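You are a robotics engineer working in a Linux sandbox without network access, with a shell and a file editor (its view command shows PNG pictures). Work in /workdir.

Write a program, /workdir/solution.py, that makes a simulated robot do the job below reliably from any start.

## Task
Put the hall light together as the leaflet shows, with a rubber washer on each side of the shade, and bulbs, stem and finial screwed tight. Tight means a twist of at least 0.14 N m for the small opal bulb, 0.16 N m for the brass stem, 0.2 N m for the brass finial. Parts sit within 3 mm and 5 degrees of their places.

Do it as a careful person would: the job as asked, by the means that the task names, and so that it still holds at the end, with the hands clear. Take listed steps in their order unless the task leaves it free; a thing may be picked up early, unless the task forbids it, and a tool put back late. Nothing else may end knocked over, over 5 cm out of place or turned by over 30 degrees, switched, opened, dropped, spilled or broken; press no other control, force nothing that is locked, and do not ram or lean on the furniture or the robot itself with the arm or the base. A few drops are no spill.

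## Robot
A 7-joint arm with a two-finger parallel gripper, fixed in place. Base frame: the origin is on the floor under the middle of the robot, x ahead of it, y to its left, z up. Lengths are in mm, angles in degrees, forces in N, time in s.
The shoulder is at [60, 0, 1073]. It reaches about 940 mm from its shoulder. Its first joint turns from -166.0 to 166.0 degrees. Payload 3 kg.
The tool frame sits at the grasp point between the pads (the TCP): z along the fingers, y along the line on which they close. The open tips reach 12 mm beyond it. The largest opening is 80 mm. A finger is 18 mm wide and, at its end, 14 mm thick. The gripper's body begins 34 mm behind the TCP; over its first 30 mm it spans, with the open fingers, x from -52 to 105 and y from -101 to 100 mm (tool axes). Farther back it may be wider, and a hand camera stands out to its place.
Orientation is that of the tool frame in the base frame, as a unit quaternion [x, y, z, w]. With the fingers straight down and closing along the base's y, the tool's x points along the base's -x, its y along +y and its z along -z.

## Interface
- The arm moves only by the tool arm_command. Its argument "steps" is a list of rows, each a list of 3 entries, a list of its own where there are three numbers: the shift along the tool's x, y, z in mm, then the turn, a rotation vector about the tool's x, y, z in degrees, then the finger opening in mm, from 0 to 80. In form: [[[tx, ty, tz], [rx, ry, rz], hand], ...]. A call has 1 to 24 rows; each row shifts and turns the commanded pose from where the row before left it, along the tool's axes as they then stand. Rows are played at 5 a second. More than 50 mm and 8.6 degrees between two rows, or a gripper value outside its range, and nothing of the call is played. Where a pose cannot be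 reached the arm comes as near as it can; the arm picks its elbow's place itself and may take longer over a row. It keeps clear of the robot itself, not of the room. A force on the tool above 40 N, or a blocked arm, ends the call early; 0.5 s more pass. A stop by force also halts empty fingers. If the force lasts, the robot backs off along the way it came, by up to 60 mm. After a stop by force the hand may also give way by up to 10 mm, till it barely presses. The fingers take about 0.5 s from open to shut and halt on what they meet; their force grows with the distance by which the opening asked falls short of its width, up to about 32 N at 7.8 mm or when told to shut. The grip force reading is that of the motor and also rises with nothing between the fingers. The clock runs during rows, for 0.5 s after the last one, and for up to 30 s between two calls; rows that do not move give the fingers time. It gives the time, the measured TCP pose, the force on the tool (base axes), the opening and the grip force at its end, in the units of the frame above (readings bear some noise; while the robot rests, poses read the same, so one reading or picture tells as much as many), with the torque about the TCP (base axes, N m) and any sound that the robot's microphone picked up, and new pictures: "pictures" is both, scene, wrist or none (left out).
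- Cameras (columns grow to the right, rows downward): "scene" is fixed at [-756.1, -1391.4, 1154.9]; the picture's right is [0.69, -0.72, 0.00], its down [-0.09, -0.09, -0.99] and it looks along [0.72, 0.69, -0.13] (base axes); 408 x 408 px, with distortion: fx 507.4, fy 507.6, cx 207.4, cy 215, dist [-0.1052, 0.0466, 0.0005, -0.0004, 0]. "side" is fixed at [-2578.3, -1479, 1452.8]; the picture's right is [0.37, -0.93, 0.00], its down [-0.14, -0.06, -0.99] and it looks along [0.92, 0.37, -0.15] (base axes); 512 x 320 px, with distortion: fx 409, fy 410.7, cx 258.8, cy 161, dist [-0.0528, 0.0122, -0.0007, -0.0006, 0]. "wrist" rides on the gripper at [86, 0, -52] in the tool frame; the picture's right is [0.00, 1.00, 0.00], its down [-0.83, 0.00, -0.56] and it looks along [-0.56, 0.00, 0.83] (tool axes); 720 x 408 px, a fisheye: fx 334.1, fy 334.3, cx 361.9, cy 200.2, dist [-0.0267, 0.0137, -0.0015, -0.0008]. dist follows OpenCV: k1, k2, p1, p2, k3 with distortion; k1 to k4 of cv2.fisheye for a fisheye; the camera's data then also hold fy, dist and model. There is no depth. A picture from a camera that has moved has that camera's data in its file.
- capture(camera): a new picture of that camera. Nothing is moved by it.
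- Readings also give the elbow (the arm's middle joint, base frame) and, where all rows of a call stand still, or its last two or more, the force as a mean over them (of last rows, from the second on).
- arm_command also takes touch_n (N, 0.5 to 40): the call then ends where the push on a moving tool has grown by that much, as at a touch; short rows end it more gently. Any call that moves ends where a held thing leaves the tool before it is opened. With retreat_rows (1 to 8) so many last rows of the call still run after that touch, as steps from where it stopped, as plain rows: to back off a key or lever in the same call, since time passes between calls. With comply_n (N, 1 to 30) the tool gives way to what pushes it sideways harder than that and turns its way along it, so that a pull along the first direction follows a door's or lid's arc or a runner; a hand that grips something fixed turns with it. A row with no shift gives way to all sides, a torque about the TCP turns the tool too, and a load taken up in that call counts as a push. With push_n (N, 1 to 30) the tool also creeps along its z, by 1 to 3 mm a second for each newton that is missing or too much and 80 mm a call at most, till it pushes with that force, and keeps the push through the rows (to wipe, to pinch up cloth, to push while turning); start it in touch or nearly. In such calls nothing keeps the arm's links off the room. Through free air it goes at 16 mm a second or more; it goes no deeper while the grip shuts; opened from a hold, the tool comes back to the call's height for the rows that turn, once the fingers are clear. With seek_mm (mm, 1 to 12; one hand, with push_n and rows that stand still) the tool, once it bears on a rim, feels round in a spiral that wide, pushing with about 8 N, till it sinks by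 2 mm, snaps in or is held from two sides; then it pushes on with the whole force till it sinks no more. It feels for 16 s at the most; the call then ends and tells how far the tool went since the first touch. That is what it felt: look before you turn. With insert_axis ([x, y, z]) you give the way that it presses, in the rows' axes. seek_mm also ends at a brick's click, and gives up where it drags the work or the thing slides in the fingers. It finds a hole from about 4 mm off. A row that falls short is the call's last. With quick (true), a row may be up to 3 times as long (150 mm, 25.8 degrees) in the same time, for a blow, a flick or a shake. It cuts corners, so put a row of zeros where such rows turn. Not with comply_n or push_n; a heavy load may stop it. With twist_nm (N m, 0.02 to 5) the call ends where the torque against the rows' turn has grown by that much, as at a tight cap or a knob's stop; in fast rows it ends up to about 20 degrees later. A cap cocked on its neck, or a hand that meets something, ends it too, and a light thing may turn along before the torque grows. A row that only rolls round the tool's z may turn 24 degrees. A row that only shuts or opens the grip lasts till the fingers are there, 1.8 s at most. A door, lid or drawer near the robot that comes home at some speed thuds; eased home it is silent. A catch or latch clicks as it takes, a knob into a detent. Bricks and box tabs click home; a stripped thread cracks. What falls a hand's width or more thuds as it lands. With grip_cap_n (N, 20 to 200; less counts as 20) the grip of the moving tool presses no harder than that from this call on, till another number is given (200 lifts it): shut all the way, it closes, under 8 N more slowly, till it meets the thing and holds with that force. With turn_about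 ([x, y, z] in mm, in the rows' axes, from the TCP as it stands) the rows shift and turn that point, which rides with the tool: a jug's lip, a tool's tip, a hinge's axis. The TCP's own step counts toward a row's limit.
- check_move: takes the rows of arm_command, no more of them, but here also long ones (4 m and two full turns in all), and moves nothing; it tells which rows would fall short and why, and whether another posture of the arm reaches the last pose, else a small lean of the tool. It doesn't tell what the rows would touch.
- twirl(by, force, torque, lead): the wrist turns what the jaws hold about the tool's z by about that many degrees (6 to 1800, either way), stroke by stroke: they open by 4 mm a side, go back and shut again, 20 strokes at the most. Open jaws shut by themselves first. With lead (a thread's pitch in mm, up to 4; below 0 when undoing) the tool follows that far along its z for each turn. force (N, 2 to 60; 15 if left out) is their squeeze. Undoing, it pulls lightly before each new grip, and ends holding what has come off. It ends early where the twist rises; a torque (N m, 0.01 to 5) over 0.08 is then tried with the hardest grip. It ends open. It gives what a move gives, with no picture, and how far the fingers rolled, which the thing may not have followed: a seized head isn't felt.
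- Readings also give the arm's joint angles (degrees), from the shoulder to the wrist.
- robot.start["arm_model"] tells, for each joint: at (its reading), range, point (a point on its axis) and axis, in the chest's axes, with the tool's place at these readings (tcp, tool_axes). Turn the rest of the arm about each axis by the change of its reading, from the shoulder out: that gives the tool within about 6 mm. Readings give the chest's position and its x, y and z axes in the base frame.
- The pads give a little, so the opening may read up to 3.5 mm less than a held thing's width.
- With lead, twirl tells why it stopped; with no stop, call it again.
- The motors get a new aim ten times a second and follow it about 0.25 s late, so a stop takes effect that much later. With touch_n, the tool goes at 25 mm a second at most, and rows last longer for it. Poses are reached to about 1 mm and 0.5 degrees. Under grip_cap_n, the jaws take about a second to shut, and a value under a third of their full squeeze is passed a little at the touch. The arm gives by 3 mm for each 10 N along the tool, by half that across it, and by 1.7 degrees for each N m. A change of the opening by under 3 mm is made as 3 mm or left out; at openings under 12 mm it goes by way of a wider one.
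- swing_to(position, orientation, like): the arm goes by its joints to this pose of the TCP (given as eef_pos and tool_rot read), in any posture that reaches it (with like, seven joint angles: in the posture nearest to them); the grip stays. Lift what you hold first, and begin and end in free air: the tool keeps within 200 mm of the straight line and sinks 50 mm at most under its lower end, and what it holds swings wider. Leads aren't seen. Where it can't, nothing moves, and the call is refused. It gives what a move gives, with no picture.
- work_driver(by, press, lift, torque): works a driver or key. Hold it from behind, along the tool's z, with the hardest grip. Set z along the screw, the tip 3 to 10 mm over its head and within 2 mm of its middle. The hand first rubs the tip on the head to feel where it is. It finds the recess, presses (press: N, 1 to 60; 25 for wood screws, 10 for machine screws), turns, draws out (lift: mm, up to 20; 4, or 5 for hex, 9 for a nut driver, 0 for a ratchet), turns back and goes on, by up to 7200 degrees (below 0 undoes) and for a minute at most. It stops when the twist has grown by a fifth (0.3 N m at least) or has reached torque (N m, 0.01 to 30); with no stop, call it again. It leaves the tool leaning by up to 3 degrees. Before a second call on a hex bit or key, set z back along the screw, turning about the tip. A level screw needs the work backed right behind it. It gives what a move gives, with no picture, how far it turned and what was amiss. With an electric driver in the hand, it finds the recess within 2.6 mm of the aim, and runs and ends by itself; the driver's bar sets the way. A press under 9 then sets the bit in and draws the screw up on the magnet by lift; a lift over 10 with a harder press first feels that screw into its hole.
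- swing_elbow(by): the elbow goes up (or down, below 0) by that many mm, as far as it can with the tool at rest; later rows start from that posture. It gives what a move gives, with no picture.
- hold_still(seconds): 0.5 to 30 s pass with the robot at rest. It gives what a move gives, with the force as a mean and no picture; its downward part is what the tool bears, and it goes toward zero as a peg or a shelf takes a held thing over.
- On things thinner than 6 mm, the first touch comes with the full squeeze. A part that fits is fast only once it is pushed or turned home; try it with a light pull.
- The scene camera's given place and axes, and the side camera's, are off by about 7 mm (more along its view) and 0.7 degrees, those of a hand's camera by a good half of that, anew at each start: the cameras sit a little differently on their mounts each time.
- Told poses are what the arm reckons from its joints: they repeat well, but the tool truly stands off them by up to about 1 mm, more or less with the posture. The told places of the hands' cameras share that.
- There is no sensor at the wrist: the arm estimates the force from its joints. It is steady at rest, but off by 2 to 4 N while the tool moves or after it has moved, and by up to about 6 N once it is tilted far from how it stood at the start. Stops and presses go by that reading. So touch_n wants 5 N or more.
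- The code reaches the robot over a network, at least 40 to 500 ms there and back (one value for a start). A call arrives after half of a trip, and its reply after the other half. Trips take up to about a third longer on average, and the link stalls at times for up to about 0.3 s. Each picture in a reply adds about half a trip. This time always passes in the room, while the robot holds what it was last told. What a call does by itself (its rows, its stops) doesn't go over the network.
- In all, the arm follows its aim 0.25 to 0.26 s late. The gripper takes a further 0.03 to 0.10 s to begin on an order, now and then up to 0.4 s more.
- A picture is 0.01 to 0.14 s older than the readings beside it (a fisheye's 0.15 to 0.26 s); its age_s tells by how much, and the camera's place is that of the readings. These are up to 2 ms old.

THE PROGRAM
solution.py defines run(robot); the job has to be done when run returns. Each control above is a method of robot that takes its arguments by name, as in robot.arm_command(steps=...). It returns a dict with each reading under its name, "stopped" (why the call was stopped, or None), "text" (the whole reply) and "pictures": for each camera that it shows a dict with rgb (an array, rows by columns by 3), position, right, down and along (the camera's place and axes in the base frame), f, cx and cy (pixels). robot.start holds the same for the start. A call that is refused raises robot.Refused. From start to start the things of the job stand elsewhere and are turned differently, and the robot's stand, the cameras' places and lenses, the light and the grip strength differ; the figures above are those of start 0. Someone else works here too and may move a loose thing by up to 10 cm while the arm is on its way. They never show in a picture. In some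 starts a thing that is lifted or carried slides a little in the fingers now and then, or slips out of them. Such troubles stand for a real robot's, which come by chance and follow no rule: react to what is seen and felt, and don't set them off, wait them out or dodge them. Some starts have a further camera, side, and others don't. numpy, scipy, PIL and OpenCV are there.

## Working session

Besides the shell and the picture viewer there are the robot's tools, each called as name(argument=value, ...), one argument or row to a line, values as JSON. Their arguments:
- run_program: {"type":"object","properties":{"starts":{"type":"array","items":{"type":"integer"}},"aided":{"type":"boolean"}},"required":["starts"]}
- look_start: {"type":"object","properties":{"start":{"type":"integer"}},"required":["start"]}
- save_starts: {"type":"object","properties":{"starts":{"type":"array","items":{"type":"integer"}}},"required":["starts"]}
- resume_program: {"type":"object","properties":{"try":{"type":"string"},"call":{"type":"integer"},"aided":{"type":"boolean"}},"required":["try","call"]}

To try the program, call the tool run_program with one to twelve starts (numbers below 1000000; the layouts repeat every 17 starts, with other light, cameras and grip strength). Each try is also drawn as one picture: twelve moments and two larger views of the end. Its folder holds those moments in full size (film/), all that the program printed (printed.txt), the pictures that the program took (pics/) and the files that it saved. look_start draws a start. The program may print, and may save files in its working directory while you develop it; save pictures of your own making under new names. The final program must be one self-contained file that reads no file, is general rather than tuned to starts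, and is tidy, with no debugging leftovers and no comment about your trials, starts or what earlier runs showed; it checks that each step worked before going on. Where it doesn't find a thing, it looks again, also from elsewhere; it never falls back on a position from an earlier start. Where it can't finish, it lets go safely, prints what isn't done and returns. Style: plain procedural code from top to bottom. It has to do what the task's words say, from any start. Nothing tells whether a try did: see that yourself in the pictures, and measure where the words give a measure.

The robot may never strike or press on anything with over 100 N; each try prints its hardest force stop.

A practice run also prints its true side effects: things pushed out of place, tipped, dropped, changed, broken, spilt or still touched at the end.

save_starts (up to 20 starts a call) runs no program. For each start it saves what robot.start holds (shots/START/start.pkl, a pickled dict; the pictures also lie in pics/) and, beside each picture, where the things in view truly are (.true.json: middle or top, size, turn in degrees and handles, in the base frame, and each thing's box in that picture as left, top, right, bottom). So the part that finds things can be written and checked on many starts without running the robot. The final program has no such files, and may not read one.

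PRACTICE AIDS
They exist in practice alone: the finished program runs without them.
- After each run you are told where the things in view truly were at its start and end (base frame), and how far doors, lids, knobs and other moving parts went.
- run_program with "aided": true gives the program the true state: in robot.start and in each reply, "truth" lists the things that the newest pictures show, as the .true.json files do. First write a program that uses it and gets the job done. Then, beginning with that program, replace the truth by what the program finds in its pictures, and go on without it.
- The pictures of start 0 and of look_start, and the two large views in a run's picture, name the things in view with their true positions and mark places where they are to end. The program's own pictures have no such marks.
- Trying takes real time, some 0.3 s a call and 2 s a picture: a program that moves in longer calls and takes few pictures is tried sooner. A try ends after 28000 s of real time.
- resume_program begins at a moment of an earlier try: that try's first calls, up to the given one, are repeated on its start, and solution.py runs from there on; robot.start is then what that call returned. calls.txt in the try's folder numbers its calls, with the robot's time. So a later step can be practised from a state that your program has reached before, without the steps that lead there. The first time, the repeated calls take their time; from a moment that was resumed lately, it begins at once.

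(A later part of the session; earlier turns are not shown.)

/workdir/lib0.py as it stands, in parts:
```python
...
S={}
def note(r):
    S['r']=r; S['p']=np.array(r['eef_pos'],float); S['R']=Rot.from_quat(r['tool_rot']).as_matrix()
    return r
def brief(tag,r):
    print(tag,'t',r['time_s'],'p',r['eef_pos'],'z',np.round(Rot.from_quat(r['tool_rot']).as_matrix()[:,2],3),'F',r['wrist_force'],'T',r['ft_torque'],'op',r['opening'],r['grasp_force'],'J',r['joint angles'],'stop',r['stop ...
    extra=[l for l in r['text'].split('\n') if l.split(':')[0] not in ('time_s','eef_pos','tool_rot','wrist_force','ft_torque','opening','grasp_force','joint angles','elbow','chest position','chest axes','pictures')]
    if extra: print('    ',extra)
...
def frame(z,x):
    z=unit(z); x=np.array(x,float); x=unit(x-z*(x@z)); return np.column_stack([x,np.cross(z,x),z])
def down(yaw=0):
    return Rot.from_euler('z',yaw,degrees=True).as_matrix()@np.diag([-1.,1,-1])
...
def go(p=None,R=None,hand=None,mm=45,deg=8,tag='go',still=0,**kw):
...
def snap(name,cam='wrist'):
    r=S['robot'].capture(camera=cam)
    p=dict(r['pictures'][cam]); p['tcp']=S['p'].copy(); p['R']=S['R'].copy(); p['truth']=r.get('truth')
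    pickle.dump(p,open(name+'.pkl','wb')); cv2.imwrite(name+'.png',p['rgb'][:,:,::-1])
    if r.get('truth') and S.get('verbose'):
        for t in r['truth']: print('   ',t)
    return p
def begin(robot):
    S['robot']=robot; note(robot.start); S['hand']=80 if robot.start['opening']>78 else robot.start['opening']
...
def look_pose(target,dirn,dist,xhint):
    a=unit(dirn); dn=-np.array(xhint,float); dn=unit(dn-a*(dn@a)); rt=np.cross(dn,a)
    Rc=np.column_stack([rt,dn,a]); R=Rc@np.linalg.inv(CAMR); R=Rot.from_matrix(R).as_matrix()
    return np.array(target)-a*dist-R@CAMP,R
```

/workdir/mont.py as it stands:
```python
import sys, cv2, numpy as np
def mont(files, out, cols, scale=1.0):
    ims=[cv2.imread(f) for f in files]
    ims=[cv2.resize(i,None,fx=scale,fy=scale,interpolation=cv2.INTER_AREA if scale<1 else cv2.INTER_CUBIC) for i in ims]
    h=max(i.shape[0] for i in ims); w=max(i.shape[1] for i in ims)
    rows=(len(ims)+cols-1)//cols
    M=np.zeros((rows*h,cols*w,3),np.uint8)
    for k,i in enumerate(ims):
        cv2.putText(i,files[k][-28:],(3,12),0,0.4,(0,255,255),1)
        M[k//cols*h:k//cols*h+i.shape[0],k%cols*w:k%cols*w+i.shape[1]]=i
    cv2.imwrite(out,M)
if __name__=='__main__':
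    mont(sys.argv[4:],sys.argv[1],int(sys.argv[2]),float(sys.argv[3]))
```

View /workdir/v/a.png

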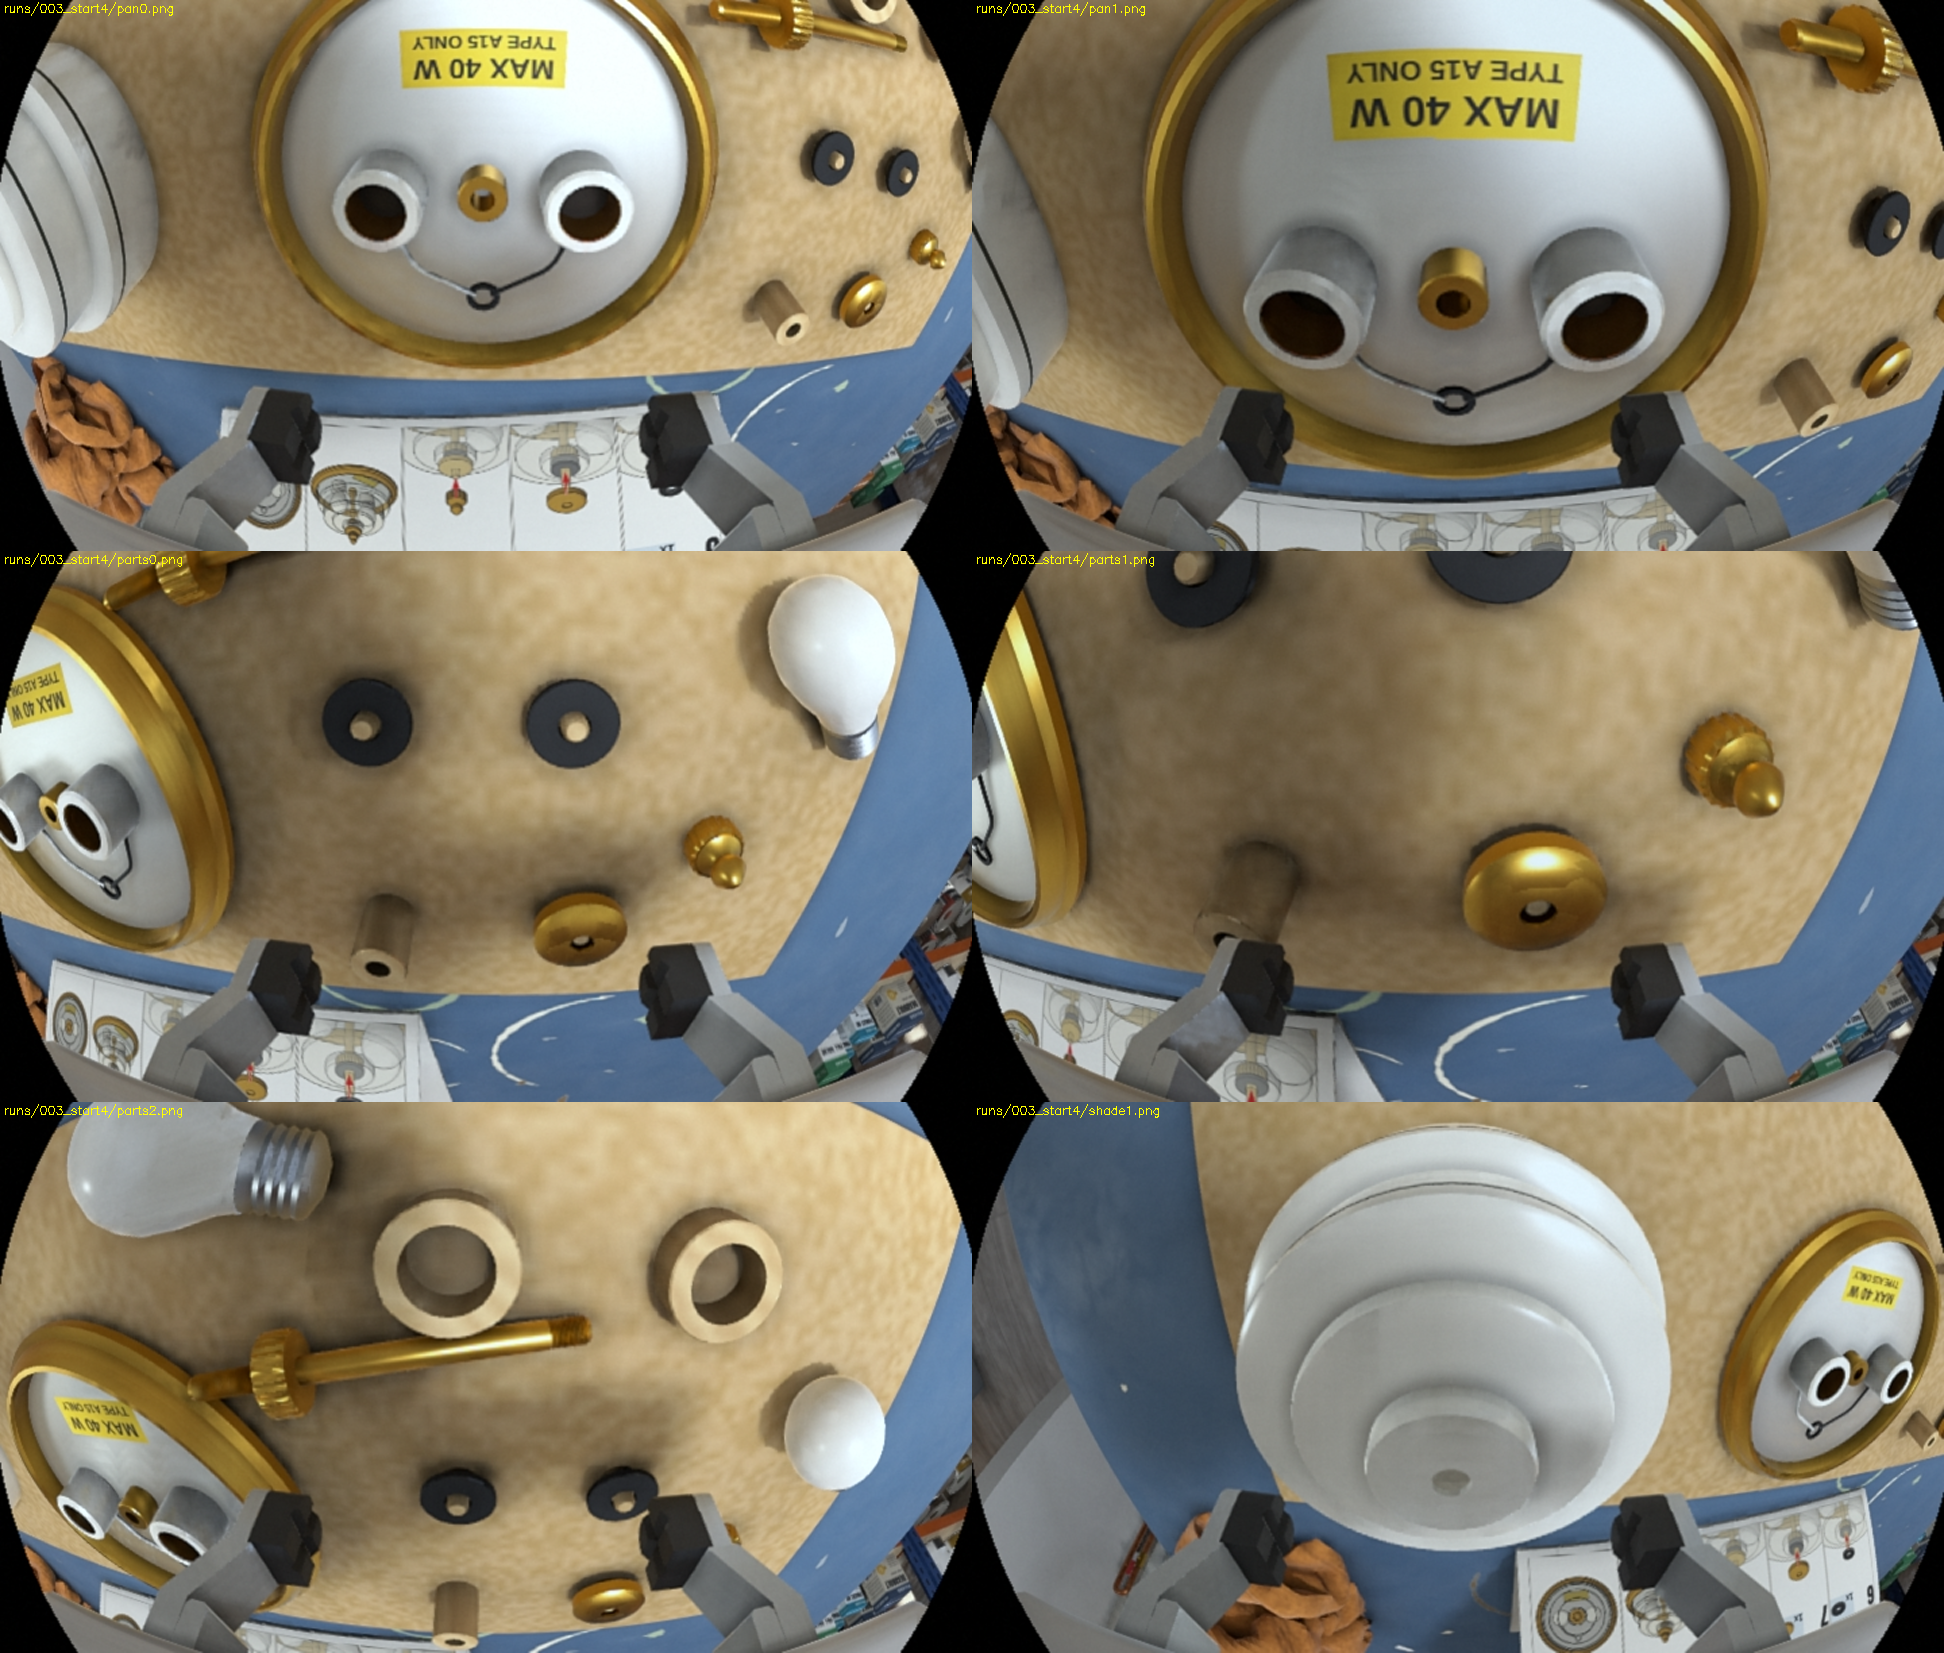

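View /workdir/runs/003_start4/film.png

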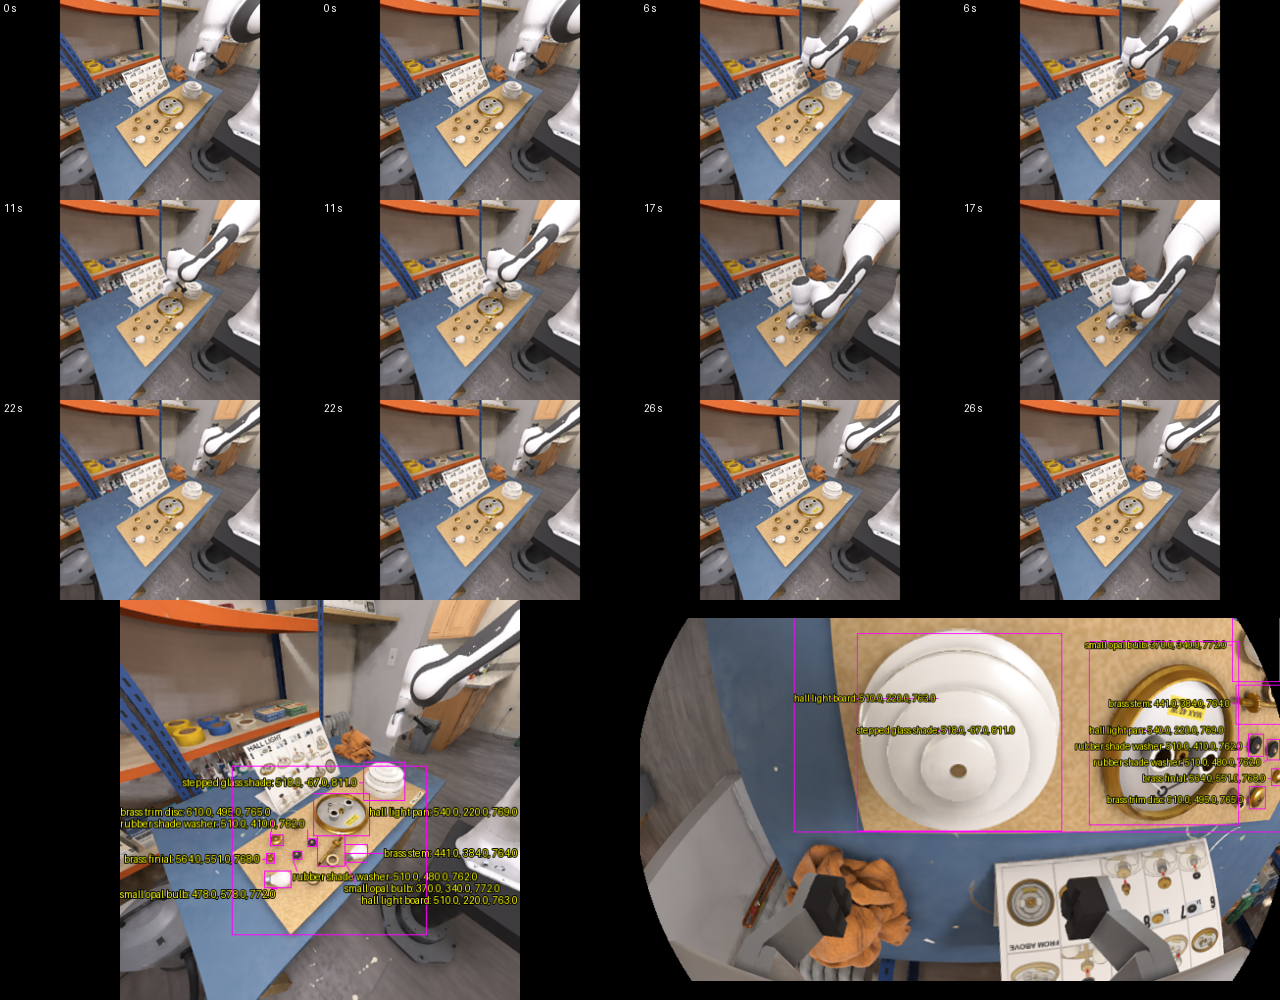

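```bash
cd /workdir; cat > m.py <<'E'
def run(robot):
    begin(robot)
    k=0
    def v(p,R):
        nonlocal k
        go(p,R,still=2); snap('c%02d'%k); k+=1
    v([520,250,930],down(0))
    v([520,300,900],down(60))
    v([520,300,900],down(120))
    v([520,300,900],down(0))
    v([540,280,900],down(-60))
    v([540,330,900],down(-120))
    v([540,330,900],down(-60))
    v([520,450,880],down(0))
    v([440,400,850],down(0))
    v([440,420,820],down(-60))
    v([440,420,880],down(0))
    for tgt,d,dist in [([590,520,765],[1,0.3,-0.8],130),([590,520,765],[1,0.3,-0.45],135),([441,384,765],[1,0,-1],150),([478,578,772],[0.6,-0.2,-1],150),([370,340,772],[1,-0.3,-1.3],150),([540,220,775],[1,0,-0.6],190)]:
        p,R=look_pose(tgt,d,dist,[-1,0,0.5])
        print(p,R[:,2])
        go([S['p'][0],S['p'][1],900]); go([p[0],p[1],900],R); v(p,R)
    go([S['p'][0],S['p'][1],1000])
    for tgt,d,dist in [([518,-67,830],[0.6,-1,-0.5],260),([518,-67,850],[0.6,-1,-1],180)]:
        p,R=look_pose(tgt,d,dist,[-0.6,1,0.5])
        print(p,R[:,2])
        go([p[0],p[1],1000],R); v(p,R); go([p[0],p[1],1000])
    go([540,220,1000],down(0))
    def chk(p,R):
        rv=Rot.from_matrix(S['R'].T@R).as_rotvec(degrees=True)
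        r=robot.check_move(steps=[[(S['R'].T@(np.array(p)-S['p'])).tolist(),rv.tolist(),80]])
        print('check',p,{a:b for a,b in r.items() if a!='pictures' and a!='truth'})
    chk([760,545,765],down(0)); chk([600,500,765],down(0)); chk([540,220,1000],down(170))
    chk([760,545,765],frame([0.79*0.7,0.61*0.7,-0.7],[-0.79,-0.61,0]))
    chk([760,545,765],frame([0.79*0.7,0.61*0.7,-0.7],[0.79,0.61,0]))
E
cat lib0.py m.py > solution.py; python3 - <<'E'
exec(open('/workdir/lib0.py').read())
for tgt,d,dist in [([590,520,765],[1,0.3,-0.8],130),([590,520,765],[1,0.3,-0.45],135),([441,384,765],[1,0,-1],150),([478,578,772],[0.6,-0.2,-1],150),([370,340,772],[1,-0.3,-1.3],150),([540,220,775],[1,0,-0.6],190)]:
    p,R=look_pose(tgt,d,dist,[-1,0,0.5]); print(p.round(),R[:,2].round(2),(p+R@[105,0,-34]).round())
for tgt,d,dist in [([518,-67,830],[0.6,-1,-0.5],260),([518,-67,850],[0.6,-1,-1],180)]:
    p,R=look_pose(tgt,d,dist,[-0.6,1,0.5]); print(p.round(),R[:,2].round(2))
E
```

```text
[584. 481. 807.] [ 0.32  0.59 -0.75] [480. 510. 830.]
[559. 468. 772.] [ 0.63  0.75 -0.19] [470. 510. 823.]
[429. 384. 836.] [ 0.19  0.   -0.98] [320. 384. 850.]
[484. 599. 841.] [-0.06 -0.28 -0.96] [382. 596. 883.]
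[368. 365. 840.] [ 0.06 -0.34 -0.94] [262. 357. 872.]
[477. 220. 862.] [ 0.42  0.   -0.91] [367. 220. 848.]
[495. 147. 937.] [ 0.6  -0.71 -0.36]
[497. -33. 940.] [ 0.14 -0.23 -0.96]
```

```bash
cd /workdir; sed -i 's/look_pose(tgt,d,dist,\[-1,0,0.5\])/look_pose(tgt,d,dist,[-d[0],-d[1],0])/; s/look_pose(tgt,d,dist,\[-0.6,1,0.5\])/look_pose(tgt,d,dist,[-d[0],-d[1],0])/; s/\[1,0.3,-0.45\],135/[1,0.3,-0.5],165/' m.py; cat lib0.py m.py > solution.py; python3 - <<'E'
exec(open('/workdir/lib0.py').read())
for tgt,d,dist in [([590,520,765],[1,0.3,-0.8],130),([590,520,765],[1,0.3,-0.5],165),([441,384,765],[1,0,-1],150),([478,578,772],[0.6,-0.2,-1],150),([370,340,772],[1,-0.3,-1.3],150),([540,220,775],[1,0,-0.6],190),([518,-67,830],[0.6,-1,-0.5],260),([518,-67,850],[0.6,-1,-1],180)]:
    p,R=look_pose(tgt,d,dist,[-d[0],-d[1],0]); print(p.round(),R[:,2].round(2),(p+R@[105,0,-34]).round())
E
```

```text
[585. 519. 822.] [ 0.3   0.09 -0.95] [479. 487. 821.]
[544. 506. 835.] [ 0.48  0.14 -0.86] [440. 475. 811.]
[429. 384. 836.] [ 0.19  0.   -0.98] [320. 384. 850.]
[482. 577. 844.] [-0.03  0.01 -1.  ] [383. 610. 881.]
[366. 341. 844.] [ 0.08 -0.02 -1.  ] [263. 372. 869.]
[477. 220. 862.] [ 0.42  0.   -0.91] [367. 220. 848.]
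[447.  52. 935.] [ 0.28 -0.46 -0.84] [392. 143. 907.]
[497. -33. 940.] [ 0.14 -0.23 -0.96] [441.  62. 945.]
```

run_program(
  starts=[4],
  aided=true,
)

```text
start 4: the program ran to its end; ended at 67 s after 61 calls; force stops 0; side effects: none; picture: runs/004_start4/film.png
truly, at the start (base frame, mm): rubber shade washer middle [510.0, 410.0, 762.0], turned -90.0 degrees; stepped glass shade middle [518.0, -67.0, 811.0], turned -56.0 degrees; rubber shade washer middle [510.0, 480.0, 762.0], turned -90.0 degrees; brass trim disc middle [610.0, 495.0, 765.0], turned -90.0 degrees; small opal bulb middle [370.0, 340.0, 772.0], turned 113.0 degrees; small opal bulb middle [478.0, 578.0, 772.0], turned 87.0 degrees; brass stem middle [441.0, 384.0, 764.0], turned 165.0 degrees; brass finial middle [564.0, 551.0, 768.0], turned -109.0 degrees; hall light pan middle [540.0, 220.0, 769.0], turned -90.0 degrees; hall light board middle [510.0, 220.0, 763.0], turned -90.0 degrees
truly, at the end (base frame, mm): rubber shade washer middle [510.0, 410.0, 762.0], turned -90.0 degrees; stepped glass shade middle [518.0, -67.0, 811.0], turned -56.0 degrees; rubber shade washer middle [510.0, 480.0, 762.0], turned -90.0 degrees; brass trim disc middle [610.0, 495.0, 765.0], turned -90.0 degrees; small opal bulb middle [370.0, 340.0, 772.0], turned 113.0 degrees; small opal bulb middle [478.0, 578.0, 772.0], turned 87.0 degrees; brass stem middle [441.0, 384.0, 764.0], turned 165.0 degrees; brass finial middle [564.0, 551.0, 768.0], turned -109.0 degrees; hall light pan middle [540.0, 220.0, 769.0], turned -90.0 degrees; hall light board middle [510.0, 220.0, 763.0], turned -90.0 degrees; hall light leaflet middle [828.0, 205.0, 873.0], turned -86.0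 degrees
.0 0.0 J [127.1, 54.6, -94.4, 160.3, 44.0, 32.8, 50.2] stop None
     ['mean force: [-0.17, 0.38, -1.6]', "joints allow a turn about the tool's z of: [80.0, -320.0]"]
go t 60.7 p [447.0, 52.6, 999.8] z [ 0.276 -0.456 -0.846] F [-2.2, -0.3, -1.0] T [0.02, -0.21, 0.05] op 80.0 0.0 J [132.5, 59.9, -107.0, 158.4, 37.6, 43.3, 48.7] stop None
     ["joints allow a turn about the tool's z of: [90.0, -300.0]"]
[497.41434272 -32.69057121 939.55830997] [ 0.13500249 -0.22500416 -0.96495982]
go t 61.9 p [497.5, -33.3, 1000.4] z [ 0.135 -0.229 -0.964] F [-1.0, 0.6, -1.3] T [-0.02, -0.09, 0.06] op 80.0 0.1 J [113.3, 39.2, -112.4, 149.0, 34.0, 44.0, 33.0] stop None
     ["joints allow a turn about the tool's z of: [100.0, -270.0]"]
go t 63.3 p [497.5, -31.8, 939.6] z [ 0.14  -0.226 -0.964] F [0.1, -0.4, -0.4] T [-0.01, -0.02, 0.13] op 80.0 0.1 J [105.5, 33.3, -100.1, 151.7, 36.8, 32.8, 34.2] stop None
     ['mean force: [0.37, -0.19, -0.59]', "joints allow a turn about the tool's z of: [100.0, -280.0]"]
go t 64.4 p [496.9, -33.0, 999.9] z [ 0.14  -0.226 -0.964] F [-0.2, 0.1, -3.7] T [-0.05, -0.08, 0.0] op 80.0 0.1 J [113.1, 39.8, -112.2, 149.2, 35.2, 44.1, 32.8] stop None
     ["joints allow a turn about the tool's z of: [100.0, -270.0]"]
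go t 66.6 p [540.7, 219.8, 1000.3] z [-0.006 -0.006 -1.   ] F [0.7, -1.0, -1.3] T [0.17, -0.03, 0.02] op 80.0 0.1 J [107.2, 17.7, -85.2, 126.6, 21.7, 54.3, 8.5] stop None
     ["joints allow a turn about the tool's z of: [130.0, -230.0]"]
check [760, 545, 765] {'stopped': None, 'text': 'would fall short: row 1 (row 1: the arm is stretched; short by 102.0 mm and 0.0 degrees; no clear posture reaches the last pose from here)', 'would fall short': 'row 1 (row 1: the arm is stretched; short by 102.0 mm and 0.0 degrees; no clear posture reaches the last pose from here)'}
check [600, 500, 765] {'stopped': None, 'text': 'every row is in reach', 'every row is in reach': ''}
check [540, 220, 1000] {'stopped': None, 'text': 'every row is in reach', 'every row is in reach': ''}
check [760, 545, 765] {'stopped': None, 'text': 'every row is in reach', 'every row is in reach': ''}
check [760, 545, 765] {'stopped': None, 'text': 'would fall short: row 1 (row 1: joint 7 at its end (1 is at the shoulder); short by 35.0 mm and 12.0 degrees; another posture of the arm reaches the last pose)', 'would fall short': 'row 1 (row 1: joint 7 at its end (1 is at the shoulder); short by 35.0 mm and 12.0 degrees; another posture of the arm reaches the last pose)'}
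```

```bash
cd /workdir; R=runs/004_start4; python3 mont.py v/a.png 2 1.35 $R/c09.png $R/c11.png $R/c12.png $R/c13.png $R/c15.png $R/c16.png $R/c17.png $R/c18.png; grep -o 'p \[[^]]*\]\|J \[[^]]*\]' $R/printed.txt | paste - - | head -50
```

```text
p [520.2, 250.1, 929.9]	J [25.0, 7.6, 3.5, 131.9, -0.7, 40.5, 29.1]
p [520.1, 299.9, 900.4]	J [22.1, 14.8, 11.0, 127.2, -4.7, 38.5, -23.3]
p [519.8, 299.7, 900.5]	J [13.6, 15.3, 19.4, 127.3, -7.8, 38.5, -81.8]
p [520.1, 299.1, 900.6]	J [28.7, 14.4, 4.3, 127.5, -1.9, 37.9, 34.5]
p [540.2, 280.7, 899.6]	J [34.3, 15.6, -4.0, 125.9, 1.5, 38.6, 89.3]
p [539.4, 330.3, 900.9]	J [100.1, 51.1, -73.1, 115.8, 57.8, 61.5, 118.9]
p [540.8, 329.6, 900.0]	J [95.6, 42.3, -66.1, 116.7, 48.8, 54.8, 63.3]
p [519.8, 450.4, 880.6]	J [88.6, 43.4, -50.6, 103.7, 41.8, 53.4, 19.0]
p [440.1, 399.8, 849.2]	J [100.3, 35.2, -53.2, 124.3, 43.8, 41.6, 17.1]
p [439.5, 420.0, 820.5]	J [104.4, 47.1, -57.1, 119.1, 56.4, 47.4, 72.3]
p [441.1, 419.4, 879.8]	J [103.0, 34.3, -56.7, 121.4, 41.1, 46.1, 20.4]
p [440.5, 419.6, 899.9]	J [104.9, 32.1, -59.1, 121.5, 38.3, 47.6, 22.1]
p [585.0, 518.2, 900.0]	J [85.3, 50.6, -47.7, 92.9, 40.3, 38.4, 8.3]
p [585.3, 518.7, 822.2]	J [82.1, 58.0, -42.9, 90.7, 45.5, 32.8, 6.3]
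p [584.7, 518.2, 899.5]	J [85.2, 50.5, -47.6, 92.9, 40.1, 38.3, 8.5]
p [543.9, 506.5, 900.6]	J [97.0, 47.7, -50.7, 108.6, 44.0, 18.4, 7.9]
p [543.9, 506.2, 833.7]	J [91.3, 53.3, -43.0, 105.8, 49.6, 13.2, 4.4]
p [544.0, 506.2, 900.5]	J [96.7, 47.4, -50.5, 108.5, 44.1, 18.8, 7.3]
p [428.0, 384.3, 899.3]	J [119.1, 31.4, -68.6, 134.1, 39.6, 32.5, 21.9]
p [429.5, 383.7, 836.8]	J [108.1, 36.9, -55.4, 132.0, 48.1, 27.8, 16.6]
p [429.6, 383.8, 899.3]	J [118.7, 31.8, -68.7, 133.4, 39.4, 33.9, 21.8]
p [482.5, 576.2, 900.8]	J [89.5, 53.6, -50.7, 82.2, 45.0, 66.2, 49.5]
p [482.2, 577.2, 844.5]	J [88.3, 58.2, -48.1, 82.2, 48.5, 61.8, 47.9]
p [481.8, 577.2, 899.8]	J [90.2, 54.2, -51.7, 82.3, 46.4, 66.3, 48.9]
p [365.5, 341.4, 898.7]	J [136.9, 26.6, -83.4, 144.6, 39.2, 36.7, 38.6]
p [367.0, 340.6, 844.0]	J [121.1, 29.1, -64.9, 143.6, 46.2, 30.1, 34.5]
p [366.7, 340.8, 900.8]	J [137.0, 26.4, -83.7, 144.3, 37.3, 37.3, 39.9]
p [476.6, 219.6, 899.3]	J [113.7, 18.3, -74.6, 154.3, 31.4, 2.4, 11.5]
p [477.1, 221.4, 861.7]	J [89.6, 19.0, -49.5, 153.3, 31.7, -5.2, 12.5]
p [477.2, 220.1, 1000.0]	J [147.0, 31.6, -111.2, 151.8, 37.8, 23.7, 6.0]
p [447.3, 51.7, 1000.2]	J [132.4, 60.5, -106.6, 158.5, 37.6, 43.2, 48.6]
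p [446.2, 52.0, 935.9]	J [127.1, 54.6, -94.4, 160.3, 44.0, 32.8, 50.2]
p [447.0, 52.6, 999.8]	J [132.5, 59.9, -107.0, 158.4, 37.6, 43.3, 48.7]
p [497.5, -33.3, 1000.4]	J [113.3, 39.2, -112.4, 149.0, 34.0, 44.0, 33.0]
p [497.5, -31.8, 939.6]	J [105.5, 33.3, -100.1, 151.7, 36.8, 32.8, 34.2]
p [496.9, -33.0, 999.9]	J [113.1, 39.8, -112.2, 149.2, 35.2, 44.1, 32.8]
p [540.7, 219.8, 1000.3]	J [107.2, 17.7, -85.2, 126.6, 21.7, 54.3, 8.5]
```

View /workdir/v/a.png

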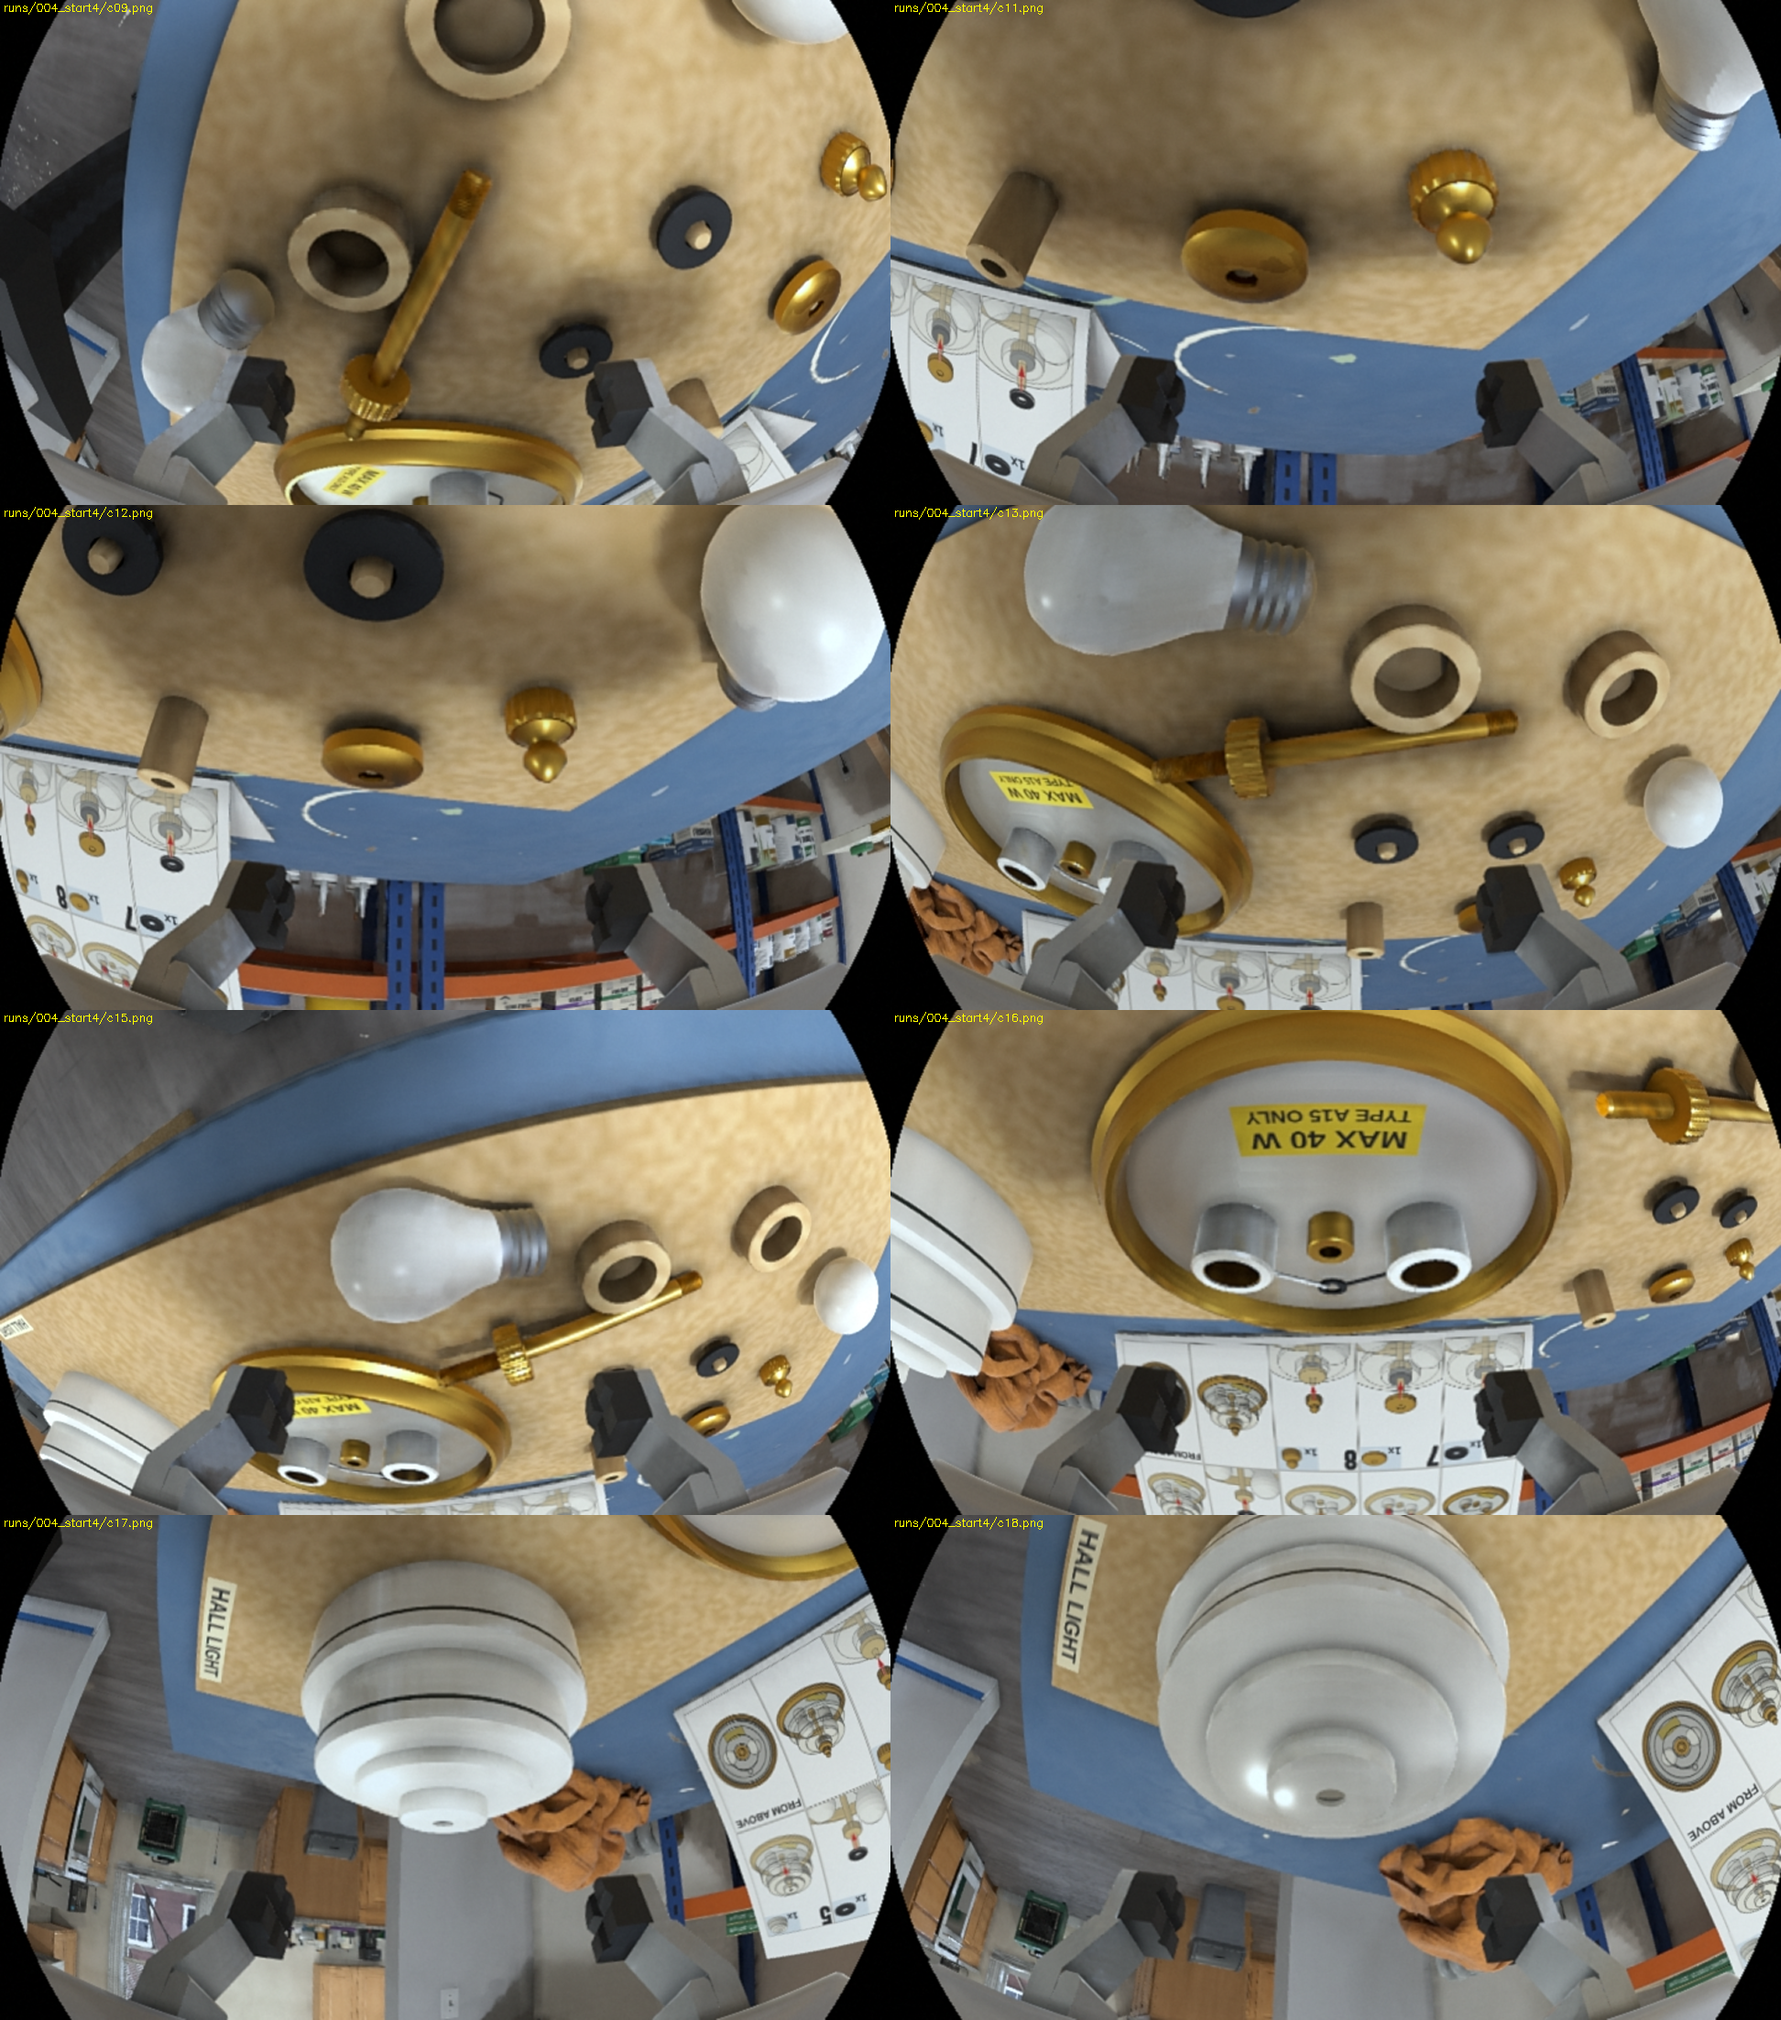

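```bash
cd /workdir; cat > geo.py <<'E'
import numpy as np, cv2, pickle, glob
from scipy.spatial.transform import Rotation as Rot
from scipy.optimize import least_squares
def load(f):
    v=pickle.load(open(f,'rb')); v['name']=f
    return v
def campose(v,c=np.zeros(6)):
    A=np.column_stack([v['right'],v['down'],v['along']]); A=Rot.from_matrix(A).as_matrix()
    return np.array(v['position'])+A@c[:3], A@Rot.from_rotvec(c[3:],degrees=True).as_matrix()
def proj(v,P,c=np.zeros(6)):
    o,A=campose(v,c); q=(np.atleast_2d(P)-o)@A
    r=np.hypot(q[:,0],q[:,1])+1e-9; th=np.arctan2(r,q[:,2]); k=v['dist']; t2=th*th
    d=th*(1+t2*(k[0]+t2*(k[1]+t2*(k[2]+t2*k[3]))))/r
    return np.column_stack([v['cx']+v['f']*d*q[:,0],v['cy']+v['fy']*d*q[:,1]])
def rays(v,uv,c=np.zeros(6)):
    o,A=campose(v,c); uv=np.atleast_2d(uv).astype(float)
    x=(uv[:,0]-v['cx'])/v['f']; y=(uv[:,1]-v['cy'])/v['fy']; d=np.hypot(x,y)+1e-9; th=d.copy(); k=v['dist']
    for _ in range(8):
        t2=th*th; th=d/(1+t2*(k[0]+t2*(k[1]+t2*(k[2]+t2*k[3]))))
    return o,np.column_stack([np.sin(th)*x/d,np.sin(th)*y/d,np.cos(th)])@A.T
def onplane(v,uv,z,c=np.zeros(6)):
    o,D=rays(v,uv,c); return o+D*((z-o[2])/D[:,2:3])
def circle(ctr,r,n=48):
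    a=np.arange(n)*2*np.pi/n
    return np.array(ctr)+r*np.column_stack([np.cos(a),np.sin(a),0*a])
def ortho(v,z,x0,x1,y0,y1,s,c=np.zeros(6)):
    X,Y=np.meshgrid(np.arange(x0,x1,s),np.arange(y0,y1,s),indexing='ij')
    uv=proj(v,np.column_stack([X.ravel(),Y.ravel(),np.full(X.size,z)]),c).astype(np.float32).reshape(X.shape+(2,))
    return cv2.remap(v['rgb'],uv[...,0],uv[...,1],cv2.INTER_CUBIC)
E
python3 - <<'E'
from geo import *
for s in range(0,17,3):
    d=pickle.load(open(f'shots/{s}/start.pkl','rb')); v=d['pictures']['wrist']; R=Rot.from_quat(d['tool_rot']).as_matrix()
    print(s,(R.T@(v['position']-d['eef_pos'])).round(1),(R.T@v['along']).round(3),v['f'],v['fy'],v['cx'],v['cy'],v['dist'],v['rgb'].shape)
vs=[load(f) for f in sorted(glob.glob('runs/004_start4/c*.pkl'))]
print(np.mean([v['R'].T@(v['position']-v['tcp']) for v in vs],0),np.mean([v['R'].T@campose(v)[1] for v in vs],0).round(4))
ims=[]
for i in (0,1,2,5):
    im=ortho(vs[i],784,400,680,130,570,0.5).copy()
    for x in range(400,680,20): cv2.line(im,(0,(x-400)*2),(8,(x-400)*2),(255,0,0)); cv2.putText(im,str(x),(10,(x-400)*2+4),0,0.35,(255,0,0))
    for y in range(140,570,20): cv2.line(im,((y-130)*2,0),((y-130)*2,8),(255,0,0)); cv2.putText(im,str(y),((y-130)*2-10,20),0,0.35,(255,0,0))
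    ims.append(im)
cv2.imwrite('v/a.png',np.vstack([np.hstack(ims[:2]),np.hstack(ims[2:])])[:,:,::-1])
E
```

```text
0 [ 86.7   0.2 -52.1] [-0.562 -0.     0.827] 334.1 334.3 361.9 200.2 [-0.0267  0.0137 -0.0015 -0.0008] (408, 720, 3)
3 [ 86.5  -0.3 -52.2] [-0.561  0.001  0.828] 334.1 334.3 361.9 200.2 [-0.0267  0.0137 -0.0015 -0.0008] (408, 720, 3)
6 [ 87.5   0.4 -51.6] [-0.562  0.     0.827] 334.1 334.3 361.9 200.2 [-0.0267  0.0137 -0.0015 -0.0008] (408, 720, 3)
9 [ 86.4  -0.4 -51.7] [-0.563 -0.     0.826] 334.1 334.3 361.9 200.2 [-0.0267  0.0137 -0.0015 -0.0008] (408, 720, 3)
12 [ 86.3   0.5 -51.8] [-0.564 -0.002  0.826] 334.1 334.3 361.9 200.2 [-0.0267  0.0137 -0.0015 -0.0008] (408, 720, 3)
15 [ 85.9   0.3 -51.9] [-0.563  0.     0.826] 334.1 334.3 361.9 200.2 [-0.0267  0.0137 -0.0015 -0.0008] (408, 720, 3)
[ 86.63654314   0.31544673 -51.92769834] [[ 7.000e-04 -8.268e-01 -5.625e-01]
 [ 1.000e+00  3.000e-04  9.000e-04]
 [-6.000e-04 -5.625e-01  8.268e-01]]
```

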